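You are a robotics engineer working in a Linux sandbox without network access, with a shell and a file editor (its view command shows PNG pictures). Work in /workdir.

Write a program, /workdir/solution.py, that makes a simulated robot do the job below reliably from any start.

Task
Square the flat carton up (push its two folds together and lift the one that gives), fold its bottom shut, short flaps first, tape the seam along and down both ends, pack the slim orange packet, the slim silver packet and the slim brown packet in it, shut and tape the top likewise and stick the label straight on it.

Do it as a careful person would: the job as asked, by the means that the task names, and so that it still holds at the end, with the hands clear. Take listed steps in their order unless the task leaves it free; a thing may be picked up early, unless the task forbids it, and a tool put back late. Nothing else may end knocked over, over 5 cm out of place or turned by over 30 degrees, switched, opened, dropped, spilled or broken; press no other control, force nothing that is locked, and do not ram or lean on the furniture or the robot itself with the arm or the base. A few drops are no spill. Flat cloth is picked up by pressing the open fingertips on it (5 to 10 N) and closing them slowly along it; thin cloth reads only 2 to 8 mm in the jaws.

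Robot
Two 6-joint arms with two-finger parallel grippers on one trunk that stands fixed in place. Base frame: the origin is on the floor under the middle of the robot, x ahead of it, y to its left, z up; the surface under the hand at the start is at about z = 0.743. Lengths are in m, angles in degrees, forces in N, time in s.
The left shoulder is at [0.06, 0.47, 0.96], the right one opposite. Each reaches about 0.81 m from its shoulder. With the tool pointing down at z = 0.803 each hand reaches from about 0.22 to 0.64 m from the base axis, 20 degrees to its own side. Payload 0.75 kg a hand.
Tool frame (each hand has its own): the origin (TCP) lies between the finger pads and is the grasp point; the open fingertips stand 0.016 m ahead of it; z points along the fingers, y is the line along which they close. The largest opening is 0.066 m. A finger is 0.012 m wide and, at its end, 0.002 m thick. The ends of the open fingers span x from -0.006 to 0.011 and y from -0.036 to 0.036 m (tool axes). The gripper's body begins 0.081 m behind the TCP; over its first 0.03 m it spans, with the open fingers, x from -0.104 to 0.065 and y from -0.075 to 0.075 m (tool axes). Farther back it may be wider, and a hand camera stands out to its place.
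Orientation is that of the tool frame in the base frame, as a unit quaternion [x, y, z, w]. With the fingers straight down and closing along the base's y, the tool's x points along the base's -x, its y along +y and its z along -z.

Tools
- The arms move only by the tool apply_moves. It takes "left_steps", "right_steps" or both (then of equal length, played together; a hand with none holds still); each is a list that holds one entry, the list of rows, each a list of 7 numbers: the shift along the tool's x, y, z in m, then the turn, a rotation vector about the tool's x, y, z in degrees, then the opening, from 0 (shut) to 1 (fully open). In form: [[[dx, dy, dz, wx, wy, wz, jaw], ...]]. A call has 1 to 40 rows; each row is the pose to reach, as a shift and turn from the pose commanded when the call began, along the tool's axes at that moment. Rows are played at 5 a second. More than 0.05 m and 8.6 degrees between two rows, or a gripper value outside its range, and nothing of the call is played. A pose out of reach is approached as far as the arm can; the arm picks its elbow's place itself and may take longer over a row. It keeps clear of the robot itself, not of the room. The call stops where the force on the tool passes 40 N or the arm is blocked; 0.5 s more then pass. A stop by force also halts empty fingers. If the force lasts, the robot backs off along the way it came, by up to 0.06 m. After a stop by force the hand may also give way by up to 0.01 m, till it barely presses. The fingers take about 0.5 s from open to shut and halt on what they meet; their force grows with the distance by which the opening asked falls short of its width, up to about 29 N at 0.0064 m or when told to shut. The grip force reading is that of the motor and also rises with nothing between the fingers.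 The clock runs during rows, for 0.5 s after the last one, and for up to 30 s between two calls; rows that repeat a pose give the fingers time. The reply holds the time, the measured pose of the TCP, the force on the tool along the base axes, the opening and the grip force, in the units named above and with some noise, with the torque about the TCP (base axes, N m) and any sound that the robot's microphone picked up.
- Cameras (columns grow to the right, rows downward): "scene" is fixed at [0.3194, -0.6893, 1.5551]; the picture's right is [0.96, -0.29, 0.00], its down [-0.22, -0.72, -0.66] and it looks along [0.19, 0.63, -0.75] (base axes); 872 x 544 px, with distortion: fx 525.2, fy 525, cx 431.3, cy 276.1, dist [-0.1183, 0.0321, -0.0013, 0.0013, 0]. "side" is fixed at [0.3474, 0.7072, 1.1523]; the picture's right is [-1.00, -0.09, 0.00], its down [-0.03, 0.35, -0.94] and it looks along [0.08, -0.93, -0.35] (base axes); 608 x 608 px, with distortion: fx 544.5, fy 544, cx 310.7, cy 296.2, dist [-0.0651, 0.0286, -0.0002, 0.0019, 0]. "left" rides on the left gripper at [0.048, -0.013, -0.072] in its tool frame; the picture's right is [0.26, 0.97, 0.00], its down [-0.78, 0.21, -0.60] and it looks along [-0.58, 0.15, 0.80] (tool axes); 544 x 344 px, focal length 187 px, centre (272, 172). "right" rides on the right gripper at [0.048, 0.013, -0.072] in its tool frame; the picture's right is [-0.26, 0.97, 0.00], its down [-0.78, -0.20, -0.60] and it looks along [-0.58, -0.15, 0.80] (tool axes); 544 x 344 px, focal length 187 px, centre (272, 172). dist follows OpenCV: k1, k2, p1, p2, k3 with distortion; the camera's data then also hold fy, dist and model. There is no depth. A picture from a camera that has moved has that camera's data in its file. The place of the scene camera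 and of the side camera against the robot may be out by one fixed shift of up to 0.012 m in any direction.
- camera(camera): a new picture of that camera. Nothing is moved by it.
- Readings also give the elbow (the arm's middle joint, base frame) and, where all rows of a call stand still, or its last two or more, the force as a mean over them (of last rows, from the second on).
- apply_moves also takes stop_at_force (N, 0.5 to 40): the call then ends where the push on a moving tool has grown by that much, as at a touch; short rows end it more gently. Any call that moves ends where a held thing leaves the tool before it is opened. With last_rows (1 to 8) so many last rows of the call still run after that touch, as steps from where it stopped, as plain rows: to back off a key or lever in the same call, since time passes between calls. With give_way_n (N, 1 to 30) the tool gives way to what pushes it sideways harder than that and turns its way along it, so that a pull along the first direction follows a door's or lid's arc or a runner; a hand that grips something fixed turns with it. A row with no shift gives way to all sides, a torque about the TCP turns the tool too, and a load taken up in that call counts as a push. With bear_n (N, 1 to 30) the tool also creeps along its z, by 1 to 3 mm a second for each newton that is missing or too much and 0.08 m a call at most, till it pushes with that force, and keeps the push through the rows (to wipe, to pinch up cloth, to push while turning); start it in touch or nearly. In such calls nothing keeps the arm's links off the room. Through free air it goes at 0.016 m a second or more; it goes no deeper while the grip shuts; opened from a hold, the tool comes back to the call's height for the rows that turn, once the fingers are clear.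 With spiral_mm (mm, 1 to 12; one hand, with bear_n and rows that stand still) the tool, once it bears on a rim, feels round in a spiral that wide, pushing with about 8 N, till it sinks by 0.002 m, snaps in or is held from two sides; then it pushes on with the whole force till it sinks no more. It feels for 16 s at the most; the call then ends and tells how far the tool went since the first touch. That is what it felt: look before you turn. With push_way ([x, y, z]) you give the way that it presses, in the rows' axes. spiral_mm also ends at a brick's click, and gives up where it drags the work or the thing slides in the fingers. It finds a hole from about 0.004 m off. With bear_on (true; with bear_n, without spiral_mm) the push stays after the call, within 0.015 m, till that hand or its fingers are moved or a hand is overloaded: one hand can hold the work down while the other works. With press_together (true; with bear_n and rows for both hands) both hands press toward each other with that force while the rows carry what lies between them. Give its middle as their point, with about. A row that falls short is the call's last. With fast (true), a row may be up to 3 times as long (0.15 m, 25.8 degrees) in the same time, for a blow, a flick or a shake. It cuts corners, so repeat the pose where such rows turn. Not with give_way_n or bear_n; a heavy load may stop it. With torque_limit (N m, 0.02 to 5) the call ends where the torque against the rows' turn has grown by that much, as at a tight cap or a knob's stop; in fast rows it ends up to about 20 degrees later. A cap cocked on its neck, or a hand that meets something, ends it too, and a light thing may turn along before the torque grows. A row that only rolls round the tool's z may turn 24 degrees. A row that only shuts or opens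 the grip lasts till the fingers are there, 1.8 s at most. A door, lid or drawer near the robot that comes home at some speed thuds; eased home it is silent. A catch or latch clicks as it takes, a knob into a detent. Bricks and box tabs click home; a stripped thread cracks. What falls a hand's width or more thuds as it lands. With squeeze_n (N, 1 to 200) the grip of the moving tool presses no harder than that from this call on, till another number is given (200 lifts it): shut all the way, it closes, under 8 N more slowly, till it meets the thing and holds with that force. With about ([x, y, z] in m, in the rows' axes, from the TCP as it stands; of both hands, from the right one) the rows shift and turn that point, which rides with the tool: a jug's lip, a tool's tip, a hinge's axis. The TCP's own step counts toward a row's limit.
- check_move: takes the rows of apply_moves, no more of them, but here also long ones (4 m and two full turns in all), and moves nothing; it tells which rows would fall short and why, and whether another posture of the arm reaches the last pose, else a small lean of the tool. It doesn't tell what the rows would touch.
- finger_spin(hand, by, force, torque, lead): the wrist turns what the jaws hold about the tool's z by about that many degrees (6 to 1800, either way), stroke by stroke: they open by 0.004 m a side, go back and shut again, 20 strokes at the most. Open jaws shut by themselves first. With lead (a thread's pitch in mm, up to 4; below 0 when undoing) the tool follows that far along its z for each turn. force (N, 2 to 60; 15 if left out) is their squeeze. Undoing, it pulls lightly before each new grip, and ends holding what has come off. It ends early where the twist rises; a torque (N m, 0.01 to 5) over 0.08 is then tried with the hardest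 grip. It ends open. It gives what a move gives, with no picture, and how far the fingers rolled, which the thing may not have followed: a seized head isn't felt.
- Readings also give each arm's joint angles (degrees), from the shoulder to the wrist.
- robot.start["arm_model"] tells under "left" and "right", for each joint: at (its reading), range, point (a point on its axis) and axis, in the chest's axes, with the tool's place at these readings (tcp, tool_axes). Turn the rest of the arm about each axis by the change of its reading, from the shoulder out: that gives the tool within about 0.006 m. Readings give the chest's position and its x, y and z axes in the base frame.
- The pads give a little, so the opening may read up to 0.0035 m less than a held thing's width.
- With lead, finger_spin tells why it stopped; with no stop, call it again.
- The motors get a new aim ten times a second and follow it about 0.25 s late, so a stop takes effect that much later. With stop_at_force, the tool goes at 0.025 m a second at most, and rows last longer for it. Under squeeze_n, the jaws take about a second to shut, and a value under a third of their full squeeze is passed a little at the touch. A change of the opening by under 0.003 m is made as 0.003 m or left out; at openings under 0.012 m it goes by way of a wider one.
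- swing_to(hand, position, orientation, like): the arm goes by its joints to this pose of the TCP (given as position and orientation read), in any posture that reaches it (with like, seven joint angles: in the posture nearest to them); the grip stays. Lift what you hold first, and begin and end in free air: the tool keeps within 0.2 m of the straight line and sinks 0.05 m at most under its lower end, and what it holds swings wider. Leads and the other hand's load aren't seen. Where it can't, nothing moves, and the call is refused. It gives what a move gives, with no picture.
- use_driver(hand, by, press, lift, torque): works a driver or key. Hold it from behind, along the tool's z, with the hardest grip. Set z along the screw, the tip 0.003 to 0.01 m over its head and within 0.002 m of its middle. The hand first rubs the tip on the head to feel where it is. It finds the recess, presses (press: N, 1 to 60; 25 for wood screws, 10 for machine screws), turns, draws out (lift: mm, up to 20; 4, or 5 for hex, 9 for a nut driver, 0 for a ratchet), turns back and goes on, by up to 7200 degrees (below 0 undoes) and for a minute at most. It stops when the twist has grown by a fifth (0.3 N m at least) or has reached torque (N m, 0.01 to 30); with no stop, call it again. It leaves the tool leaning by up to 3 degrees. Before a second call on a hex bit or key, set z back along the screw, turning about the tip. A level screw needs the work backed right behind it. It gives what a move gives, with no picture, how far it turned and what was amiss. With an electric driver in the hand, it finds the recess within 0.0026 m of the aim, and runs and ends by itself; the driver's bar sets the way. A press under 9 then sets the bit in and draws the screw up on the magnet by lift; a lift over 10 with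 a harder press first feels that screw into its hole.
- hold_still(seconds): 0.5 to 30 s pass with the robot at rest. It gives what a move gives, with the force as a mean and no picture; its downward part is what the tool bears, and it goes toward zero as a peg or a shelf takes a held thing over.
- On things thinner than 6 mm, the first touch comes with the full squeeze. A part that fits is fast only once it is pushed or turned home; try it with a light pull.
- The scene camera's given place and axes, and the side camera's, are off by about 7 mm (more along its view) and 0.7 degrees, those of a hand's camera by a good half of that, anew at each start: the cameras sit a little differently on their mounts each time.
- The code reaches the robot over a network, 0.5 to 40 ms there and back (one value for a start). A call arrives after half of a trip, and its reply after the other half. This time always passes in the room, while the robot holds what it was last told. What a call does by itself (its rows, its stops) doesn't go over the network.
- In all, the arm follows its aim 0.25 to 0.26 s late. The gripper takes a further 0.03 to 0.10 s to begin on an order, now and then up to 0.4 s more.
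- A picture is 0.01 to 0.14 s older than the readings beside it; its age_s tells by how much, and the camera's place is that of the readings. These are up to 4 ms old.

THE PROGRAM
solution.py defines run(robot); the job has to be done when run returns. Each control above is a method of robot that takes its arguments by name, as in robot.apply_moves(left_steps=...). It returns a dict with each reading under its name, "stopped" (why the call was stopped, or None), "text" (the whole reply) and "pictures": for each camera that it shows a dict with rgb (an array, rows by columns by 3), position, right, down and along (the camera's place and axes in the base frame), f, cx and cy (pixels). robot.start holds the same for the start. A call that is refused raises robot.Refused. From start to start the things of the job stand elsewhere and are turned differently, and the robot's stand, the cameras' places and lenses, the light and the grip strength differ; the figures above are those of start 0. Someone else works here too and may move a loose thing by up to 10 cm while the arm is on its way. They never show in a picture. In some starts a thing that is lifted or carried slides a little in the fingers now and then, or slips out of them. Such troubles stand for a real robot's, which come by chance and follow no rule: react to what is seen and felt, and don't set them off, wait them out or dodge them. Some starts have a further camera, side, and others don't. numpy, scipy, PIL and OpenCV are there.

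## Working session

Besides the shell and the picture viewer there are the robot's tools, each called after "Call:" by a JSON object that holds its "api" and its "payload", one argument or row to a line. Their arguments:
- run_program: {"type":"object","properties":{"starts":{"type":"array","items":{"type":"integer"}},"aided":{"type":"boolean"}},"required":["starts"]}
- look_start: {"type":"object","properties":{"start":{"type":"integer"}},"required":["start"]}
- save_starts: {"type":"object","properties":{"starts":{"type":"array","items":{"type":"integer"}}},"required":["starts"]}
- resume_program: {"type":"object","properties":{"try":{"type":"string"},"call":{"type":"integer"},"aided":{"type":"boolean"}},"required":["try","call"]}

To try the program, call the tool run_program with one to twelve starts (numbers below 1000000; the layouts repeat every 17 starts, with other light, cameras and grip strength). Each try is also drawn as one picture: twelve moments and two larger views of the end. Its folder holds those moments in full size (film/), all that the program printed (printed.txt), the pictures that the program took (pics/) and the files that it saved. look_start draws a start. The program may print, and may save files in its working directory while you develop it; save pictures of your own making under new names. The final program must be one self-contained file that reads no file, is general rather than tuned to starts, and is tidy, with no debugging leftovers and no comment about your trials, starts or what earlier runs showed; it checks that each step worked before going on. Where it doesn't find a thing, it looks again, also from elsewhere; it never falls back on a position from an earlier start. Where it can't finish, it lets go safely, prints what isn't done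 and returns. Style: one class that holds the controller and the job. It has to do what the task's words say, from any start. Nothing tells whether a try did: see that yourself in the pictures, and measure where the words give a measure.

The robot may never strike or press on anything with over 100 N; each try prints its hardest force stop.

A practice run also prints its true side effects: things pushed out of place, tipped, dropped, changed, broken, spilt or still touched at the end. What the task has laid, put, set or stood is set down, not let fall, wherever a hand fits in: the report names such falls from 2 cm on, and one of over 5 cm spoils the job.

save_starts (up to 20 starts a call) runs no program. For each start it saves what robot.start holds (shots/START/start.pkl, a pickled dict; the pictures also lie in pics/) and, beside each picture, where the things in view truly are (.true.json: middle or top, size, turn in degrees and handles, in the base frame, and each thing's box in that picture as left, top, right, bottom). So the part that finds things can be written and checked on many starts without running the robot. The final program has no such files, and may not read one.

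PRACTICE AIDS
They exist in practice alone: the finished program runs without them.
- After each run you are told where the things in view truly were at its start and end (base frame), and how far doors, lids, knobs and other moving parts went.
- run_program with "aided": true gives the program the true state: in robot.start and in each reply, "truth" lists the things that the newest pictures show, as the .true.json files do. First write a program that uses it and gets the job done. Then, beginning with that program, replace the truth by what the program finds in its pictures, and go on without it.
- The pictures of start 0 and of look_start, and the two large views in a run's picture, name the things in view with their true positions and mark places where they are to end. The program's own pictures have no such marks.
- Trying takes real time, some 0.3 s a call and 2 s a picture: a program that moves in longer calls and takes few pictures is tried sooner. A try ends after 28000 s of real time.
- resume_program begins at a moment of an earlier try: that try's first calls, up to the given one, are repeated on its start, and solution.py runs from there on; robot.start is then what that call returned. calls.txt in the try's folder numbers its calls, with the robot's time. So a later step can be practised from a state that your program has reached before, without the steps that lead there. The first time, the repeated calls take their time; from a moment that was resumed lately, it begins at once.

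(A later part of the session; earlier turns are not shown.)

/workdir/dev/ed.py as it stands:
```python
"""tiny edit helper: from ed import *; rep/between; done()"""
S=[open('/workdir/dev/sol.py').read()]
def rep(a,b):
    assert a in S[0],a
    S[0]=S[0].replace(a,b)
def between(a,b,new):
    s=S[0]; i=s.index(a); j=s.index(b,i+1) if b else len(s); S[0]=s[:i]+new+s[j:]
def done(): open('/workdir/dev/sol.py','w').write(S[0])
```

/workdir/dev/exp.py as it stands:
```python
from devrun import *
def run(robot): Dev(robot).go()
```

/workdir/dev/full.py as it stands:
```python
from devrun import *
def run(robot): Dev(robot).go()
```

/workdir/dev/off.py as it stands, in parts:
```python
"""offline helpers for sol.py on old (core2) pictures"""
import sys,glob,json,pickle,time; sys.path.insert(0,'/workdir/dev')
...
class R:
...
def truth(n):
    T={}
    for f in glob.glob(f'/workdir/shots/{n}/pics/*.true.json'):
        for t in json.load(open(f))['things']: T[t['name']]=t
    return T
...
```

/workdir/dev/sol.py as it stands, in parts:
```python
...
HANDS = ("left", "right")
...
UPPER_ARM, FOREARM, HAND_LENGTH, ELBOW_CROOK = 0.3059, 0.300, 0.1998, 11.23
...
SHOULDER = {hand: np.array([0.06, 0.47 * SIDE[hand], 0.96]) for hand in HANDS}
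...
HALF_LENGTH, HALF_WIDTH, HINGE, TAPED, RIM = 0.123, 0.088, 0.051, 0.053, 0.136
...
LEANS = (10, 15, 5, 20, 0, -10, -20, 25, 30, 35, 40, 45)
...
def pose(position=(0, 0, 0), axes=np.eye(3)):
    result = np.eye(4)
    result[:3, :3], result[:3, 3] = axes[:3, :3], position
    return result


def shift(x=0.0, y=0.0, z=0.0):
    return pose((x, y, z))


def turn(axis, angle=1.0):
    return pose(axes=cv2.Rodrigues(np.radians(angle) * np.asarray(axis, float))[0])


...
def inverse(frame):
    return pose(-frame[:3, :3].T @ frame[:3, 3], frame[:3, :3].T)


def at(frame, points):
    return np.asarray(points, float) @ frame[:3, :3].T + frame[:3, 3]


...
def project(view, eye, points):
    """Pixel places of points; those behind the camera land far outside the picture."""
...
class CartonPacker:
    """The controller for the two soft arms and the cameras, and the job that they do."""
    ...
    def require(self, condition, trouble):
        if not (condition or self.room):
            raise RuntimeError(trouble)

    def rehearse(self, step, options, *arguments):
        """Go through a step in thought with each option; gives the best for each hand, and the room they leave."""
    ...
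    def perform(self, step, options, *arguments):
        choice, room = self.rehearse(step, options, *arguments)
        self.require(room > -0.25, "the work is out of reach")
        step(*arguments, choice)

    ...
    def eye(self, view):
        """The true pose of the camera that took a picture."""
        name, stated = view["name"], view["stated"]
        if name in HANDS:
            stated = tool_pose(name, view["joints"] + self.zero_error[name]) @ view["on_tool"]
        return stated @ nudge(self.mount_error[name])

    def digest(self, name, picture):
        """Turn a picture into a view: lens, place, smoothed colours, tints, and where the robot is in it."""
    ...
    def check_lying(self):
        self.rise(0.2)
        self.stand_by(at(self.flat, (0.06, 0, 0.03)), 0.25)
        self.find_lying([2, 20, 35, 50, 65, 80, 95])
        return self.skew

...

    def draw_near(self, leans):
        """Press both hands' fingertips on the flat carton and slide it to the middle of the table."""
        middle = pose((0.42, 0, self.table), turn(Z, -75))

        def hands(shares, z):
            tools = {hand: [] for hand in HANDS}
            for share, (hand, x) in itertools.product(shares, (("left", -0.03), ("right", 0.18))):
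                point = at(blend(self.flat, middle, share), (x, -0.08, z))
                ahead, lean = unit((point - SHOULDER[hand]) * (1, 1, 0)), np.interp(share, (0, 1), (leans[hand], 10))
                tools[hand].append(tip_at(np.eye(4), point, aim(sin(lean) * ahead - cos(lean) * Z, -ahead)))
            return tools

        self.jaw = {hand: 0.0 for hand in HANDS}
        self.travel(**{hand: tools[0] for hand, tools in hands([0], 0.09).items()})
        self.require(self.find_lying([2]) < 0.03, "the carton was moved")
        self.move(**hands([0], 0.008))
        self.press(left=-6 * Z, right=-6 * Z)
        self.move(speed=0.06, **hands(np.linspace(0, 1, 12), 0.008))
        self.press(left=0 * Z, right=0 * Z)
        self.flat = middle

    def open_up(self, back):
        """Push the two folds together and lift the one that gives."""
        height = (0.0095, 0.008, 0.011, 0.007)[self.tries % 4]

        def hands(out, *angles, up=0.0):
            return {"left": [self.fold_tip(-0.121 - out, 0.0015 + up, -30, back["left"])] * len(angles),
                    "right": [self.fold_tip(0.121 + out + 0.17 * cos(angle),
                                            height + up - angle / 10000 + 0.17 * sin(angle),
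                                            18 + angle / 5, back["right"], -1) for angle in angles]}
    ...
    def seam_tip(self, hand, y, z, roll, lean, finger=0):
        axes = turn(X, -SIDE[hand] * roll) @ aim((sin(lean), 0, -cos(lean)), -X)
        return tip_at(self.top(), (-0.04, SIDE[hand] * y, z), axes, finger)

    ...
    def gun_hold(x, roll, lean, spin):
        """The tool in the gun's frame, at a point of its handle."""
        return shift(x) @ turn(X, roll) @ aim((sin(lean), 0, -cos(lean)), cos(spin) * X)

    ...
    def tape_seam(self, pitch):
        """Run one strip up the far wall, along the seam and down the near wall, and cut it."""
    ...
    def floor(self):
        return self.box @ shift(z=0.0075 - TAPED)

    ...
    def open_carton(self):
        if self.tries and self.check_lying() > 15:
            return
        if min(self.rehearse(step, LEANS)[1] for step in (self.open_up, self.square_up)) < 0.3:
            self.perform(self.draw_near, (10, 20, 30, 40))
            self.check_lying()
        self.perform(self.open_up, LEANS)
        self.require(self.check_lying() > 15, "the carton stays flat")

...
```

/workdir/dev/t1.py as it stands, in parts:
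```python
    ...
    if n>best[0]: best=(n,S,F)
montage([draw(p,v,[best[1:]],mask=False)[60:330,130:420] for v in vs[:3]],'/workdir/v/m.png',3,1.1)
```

```bash
cd /workdir/dev; grep -n "^def arm_joints" -A24 sol.py; cat > scan14b.py <<'EOF'
from off import *
import traceback
n=np.array([.759,.651])
class W(CartonPacker):
    def tape(s,o):
        s.move(left=s.seam_tip('left',.035,.003,0,35,1)); s.hold=s.gun_hold(0,0,50,0); s.tape_seam(o)
    def goal(s,h): return s.G[h]
    def move(s,speed=0,about=0,wary=0,**tools):
        for h,T in tools.items():
            for t in np.reshape(T,(-1,4,4)):
                d=np.linalg.norm(at(t,(0,0,-HAND_LENGTH))-SHOULDER[h]); s.G[h]=t
                if d>s.D[h][0]: s.D[h]=(d,[f.lineno for f in traceback.extract_stack() if f.filename.endswith('sol.py')][:1])
    travel=move
    def play(s,*a,**k): pass
    def settle(s,*a): pass
p=W(R(14)); p.table=.732; p.room=dict(left=1,right=1); p.G={h:np.eye(4) for h in HANDS}
def R_(step,opt,*a):
    p.D={h:(0,[0]) for h in HANDS}; b=p.box; step(*a,dict.fromkeys(HANDS,opt)); p.box=b; return '%3.0f/%3.0f@%s'%(p.D['left'][0]*1000,p.D['right'][0]*1000,(p.D['right'][1]+[0])[0]%100)
for x,y in eval(sys.argv[1]):
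  for yaw in eval(sys.argv[2]):
    B=pose((x,y,p.table),turn(Z,yaw)); p.spot=B; out=[]
    for h in (RIM,TAPED):
        p.box=B@shift(z=h); out+=[R_(p.fold_short_flaps,0),R_(p.fold_short_flaps,15),R_(p.tape,16),'|']
    p.packet=p.floor(); out+=[R_(p.shove,0,1),R_(p.shove,180,1)]
    print(x,y,yaw,'%.3f |'%(n@(x,y)-.3075),*out,flush=True)
EOF
./py scan14b.py "[(.42,-.08)]" "(-25,)";./py scan14b.py "[(.44,.06),(.49,.0),(.53,-.045)]" "(-60,-40,-25,-10,5,20)"
```

```text
146:def arm_joints(hand, tool):
147-    """Joint angles for a tool pose, limits aside; None beyond the arm's length."""
148-    wrist = tool[:3, 3] - HAND_LENGTH * tool[:3, 2] - SHOULDER[hand]
149-    span = np.linalg.norm(wrist)
150-    if not 0.05 < span < UPPER_ARM + FOREARM - 0.002:
151-        return None
152-    inner = np.degrees(np.arccos((UPPER_ARM**2 + FOREARM**2 - span**2) / (2 * UPPER_ARM * FOREARM)))
153-    rise = np.degrees(np.arccos((UPPER_ARM**2 + span**2 - FOREARM**2) / (2 * UPPER_ARM * span)))
154-    waist = np.degrees(np.arctan2(wrist[1], wrist[0]))
155-    shoulder = np.degrees(np.arccos(wrist[2] / span)) - rise - ELBOW_CROOK
156-    elbow = 180 - inner + ELBOW_CROOK
157-    rest = inverse(turn(Z, waist) @ turn(Y, shoulder + elbow)) @ tool
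158-    hand_angles = np.degrees([np.arctan2(rest[1, 2], rest[0, 2]), np.arccos(np.clip(rest[2, 2], -1, 1)),
159-                              np.arctan2(rest[2, 1], -rest[2, 0])])
160-    return np.array([waist, shoulder, elbow, *hand_angles]) * JOINT_SENSE[hand]
161-
162-
163-def arm_balls(hand, joints, opening):
164-    """Balls (x, y, z, radius) that enclose an arm."""
165-    tool, points, _ = arm_chain(hand, joints)
166-    rods = [(points[0] - 0.12 * Z, 0.09, points[0], 0.07), (points[0], 0.07, points[2], 0.08),
167-            (points[2], 0.06, points[3], 0.05), (points[3], 0.06, at(tool, -0.11 * Z), 0.05),
168-            (at(tool, (0, -0.06, -0.095)), 0.035, at(tool, (0, 0.06, -0.095)), 0.035),
169-            (at(tool, (-0.085, 0, -0.115)), 0.045, at(tool, (0.05, 0, -0.105)), 0.03)]
170-    rods += [(at(tool, FINGERTIP + side * opening / 2 * Y), 0.012,
0.42 -0.08 -25 -0.041 | 563/574@75 523/547@75 549/570@58 | 540/549@75 497/522@75 531/526@58 |   0/602@86   0/582@86
0.44 0.06 -60 0.066 | 482/649@82 426/669@82 541/882@71 | 461/619@82 408/643@82 524/878@71 |   0/692@86   0/720@86
0.44 0.06 -40 0.066 | 465/650@82 411/654@82 473/750@73 | 441/620@82 386/627@82 453/742@71 |   0/706@86   0/711@86
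0.44 0.06 -25 0.066 | 470/660@75 422/646@82 442/653@58 | 438/639@75 389/619@82 420/626@71 |   0/714@86   0/702@86
0.44 0.06 -10 0.066 | 487/706@75 452/677@75 467/687@58 | 448/687@75 415/656@75 446/651@58 |   0/720@86   0/691@86
0.44 0.06 5 0.066 | 516/750@75 495/712@75 501/724@58 | 479/731@75 461/693@75 481/694@56 |   0/724@86   0/681@86
0.44 0.06 20 0.066 | 555/789@75 552/745@75 540/761@56 | 521/771@75 524/727@75 522/736@56 |   0/726@86   0/670@86
0.49 0.0 -60 0.064 | 550/634@82 496/649@82 610/826@71 | 537/604@82 484/623@82 595/822@71 |   0/683@86   0/703@86
0.49 0.0 -40 0.064 | 532/638@82 477/636@82 542/693@73 | 519/608@82 463/609@82 525/680@71 |   0/695@86   0/692@86
0.49 0.0 -25 0.064 | 536/668@75 489/643@75 516/655@58 | 516/646@75 467/621@75 497/618@58 |   0/703@86   0/683@86
0.49 0.0 -10 0.064 | 554/713@75 519/679@75 540/691@58 | 524/693@75 487/659@75 522/655@56 |   0/708@86   0/672@86
0.49 0.0 5 0.064 | 584/754@75 562/714@75 574/727@58 | 551/736@75 532/694@75 557/699@56 |   0/711@86   0/661@86
0.49 0.0 20 0.064 | 621/790@75 617/745@75 613/765@56 | 590/772@75 592/726@75 597/740@56 |   0/711@86   0/651@86
0.53 -0.045 -60 0.065 | 608/632@82 554/642@82 665/787@71 | 597/601@82 543/615@82 652/783@71 |   0/683@86   0/697@86
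0.53 -0.045 -40 0.065 | 590/637@82 535/630@82 598/654@73 | 578/613@75 523/602@82 582/635@71 |   0/695@86   0/686@86
0.53 -0.045 -25 0.065 | 589/681@75 542/653@75 573/665@58 | 576/660@75 527/632@75 556/628@58 |   0/702@86   0/676@86
0.53 -0.045 -10 0.065 | 607/725@75 572/689@75 598/701@58 | 584/706@75 545/668@75 581/668@56 |   0/706@86   0/665@86
0.53 -0.045 5 0.065 | 637/765@75 614/722@75 631/737@58 | 607/747@75 588/703@75 616/711@56 |   0/708@86   0/654@86
0.53 -0.045 20 0.065 | 674/798@75 668/752@75 670/775@56 | 646/781@75 645/733@75 655/750@56 |   0/707@86   0/644@86
```

```bash
cd /workdir/dev; grep -l "draw_near" ../runs/0[5-7]*/out.txt; grep -h "> open_up\|> square_up" ../runs/07[0-2]*/out.txt | awk '{print $2,$(NF-1),$NF}' | sort | uniq -c | sort -k3,4 | head -12; grep -h "was moved" ../runs/0[5-7]*/out.txt | sort | uniq -c; ./py - <<'EOF'
from off import *
for k in range(17):
    T=truth(k); s=R(k).start; m=(np.array(s['left_position'])+s['right_position'])/2
    print(k,T['flat carton']['centre'][:2],T['flat carton']['yaw'],'bearing %.0f'%np.degrees(np.arctan2(m[1],m[0])),end=' | ')
EOF
```

```text
../runs/056_start14/out.txt
     55 square_up 1.0 1.0
     60 open_up 1.0 1.0
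      9 Couldn't cycle: the tape gun was moved
      2 Couldn't shut and tape the top: the tape gun was moved
0 [0.492, -0.134] -95.0 bearing 1 | 1 [0.483, -0.062] -71.0 bearing 18 | 2 [0.384, -0.075] -68.0 bearing 8 | 3 [0.499, -0.101] -105.0 bearing 46 | 4 [0.454, -0.016] -66.0 bearing 17 | 5 [0.457, -0.124] -85.0 bearing 8 | 6 [0.418, -0.152] -90.0 bearing 0 | 7 [0.422, 0.0] -101.0 bearing 24 | 8 [0.487, -0.068] -92.0 bearing 18 | 9 [0.421, -0.06] -77.0 bearing 12 | 10 [0.413, 0.0] -82.0 bearing 19 | 11 [0.347, -0.11] -88.0 bearing 9 | 12 [0.34, 0.001] -61.0 bearing 30 | 13 [0.467, -0.079] -74.0 bearing 10 | 14 [0.472, 0.228] -53.0 bearing 39 | 15 [0.436, -0.034] -89.0 bearing 29 | 16 [0.492, -0.123] -95.0 bearing 5 | 
```

```bash
cd /workdir/dev; ./py - <<'EOF'
from off import *
ims=[]
for k in range(17):
    p=CartonPacker(R(k)); T=truth(k); z=T['flat carton']['centre'][2]
    v=p.digest('scene',p.robot.start['pictures']['scene'])
    xs=np.arange(.95,.1,-.004); ys=np.arange(.65,-.8,-.004)
    P=np.stack([*np.meshgrid(xs,ys,indexing='ij'),np.full((len(xs),len(ys)),z)],-1)
    uv=project(v,p.eye(v),P.reshape(-1,3)).reshape(len(xs),len(ys),2).astype(np.float32)
    im=cv2.remap(p.robot.start['pictures']['scene']['rgb'][:,:,::-1].astype(np.uint8),uv[...,0],uv[...,1],cv2.INTER_LINEAR)
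    f=lambda q:(int((.65-q[1])/.004),int((.95-q[0])/.004))
    B=at(pose((.42,-.08,0),turn(Z,-25)),[(a*.123,b*.088,0) for a,b in((1,1),(1,-1),(-1,-1),(-1,1))])
    cv2.polylines(im,[np.array([f(q) for q in B])],True,(0,255,0),1); cv2.circle(im,f((.45,-.47)),3,(255,0,0),-1)
    cv2.putText(im,str(k),(3,15),0,.6,(0,255,255),2); ims.append(im)
ims+= [ims[0]*0]*3
cv2.imwrite('/workdir/v/m.png',np.vstack([np.hstack(ims[i:i+4]) for i in range(0,20,4)]))
EOF
```

```text
(no output)
```

View /workdir/v/m.png

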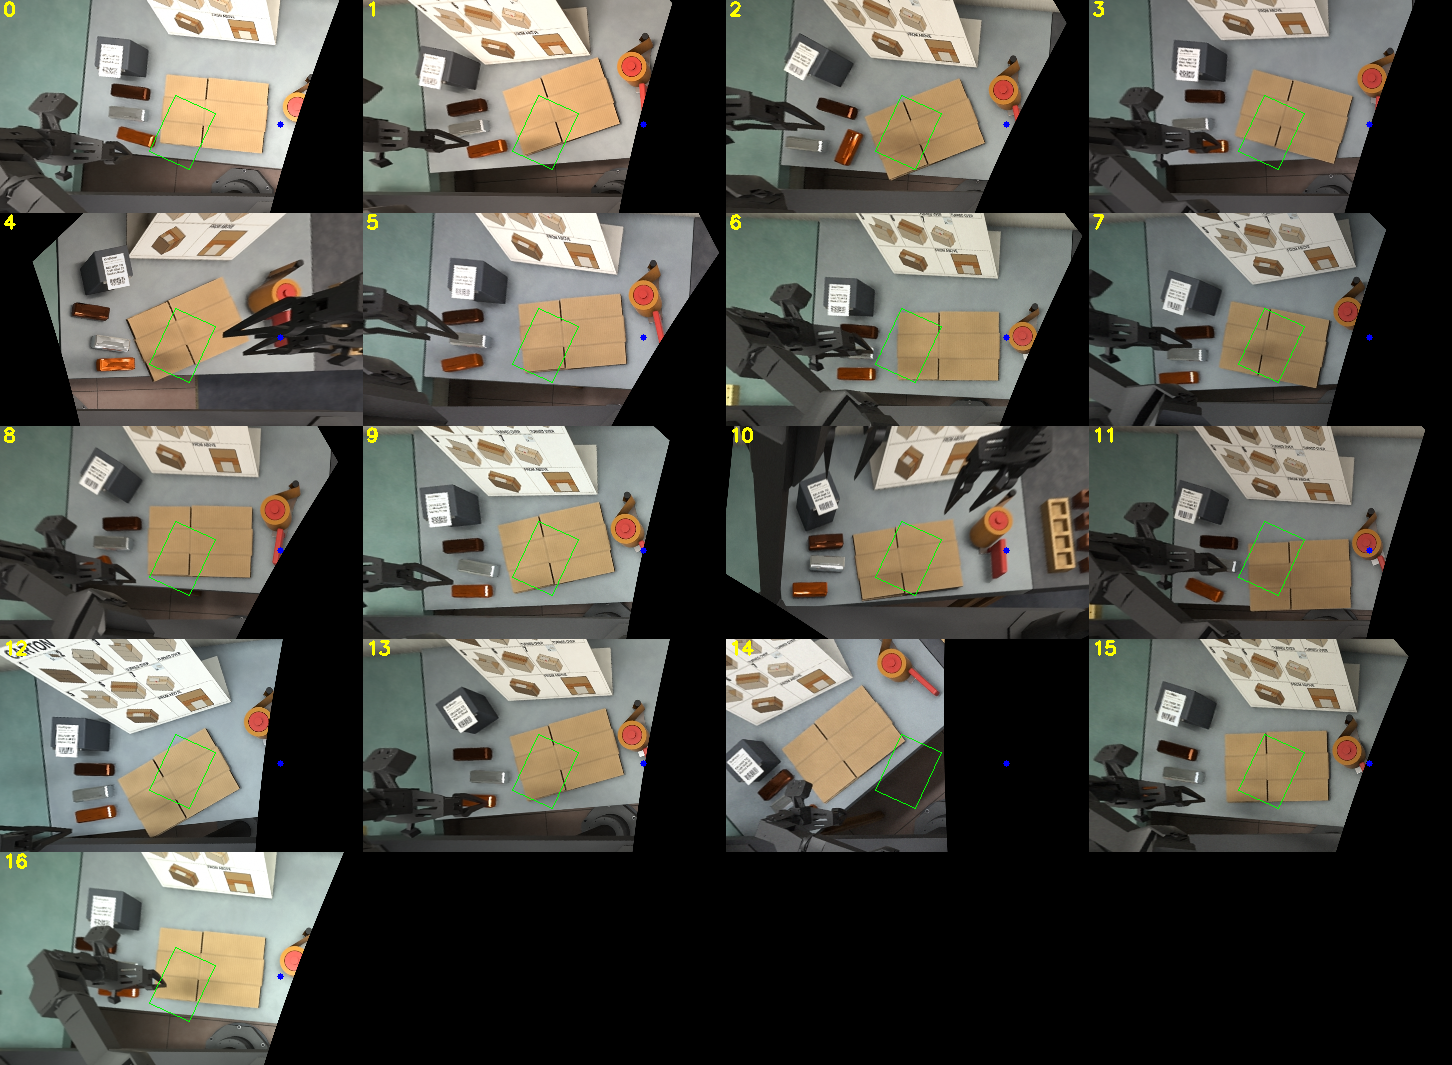

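```bash
cd /workdir/dev; cat > e1.py <<'EOF'
from ed import *
between('    def draw_near(self','    def open_up(self','')
rep('''        if min(self.rehearse(step, LEANS)[1] for step in (self.open_up, self.square_up)) < 0.3:
            self.perform(self.draw_near, (10, 20, 30, 40))
            self.check_lying()
''','''        self.require(abs(at(inverse(self.flat), self.spot[:3, 3])[1]) < RIM + 0.03,
                     "no part of the table is known to be within reach of both arms")
''')
done()
EOF
./py e1.py; cp full.py exp.py; cp sol.py sol_082.py
```

```text
(no output)
```

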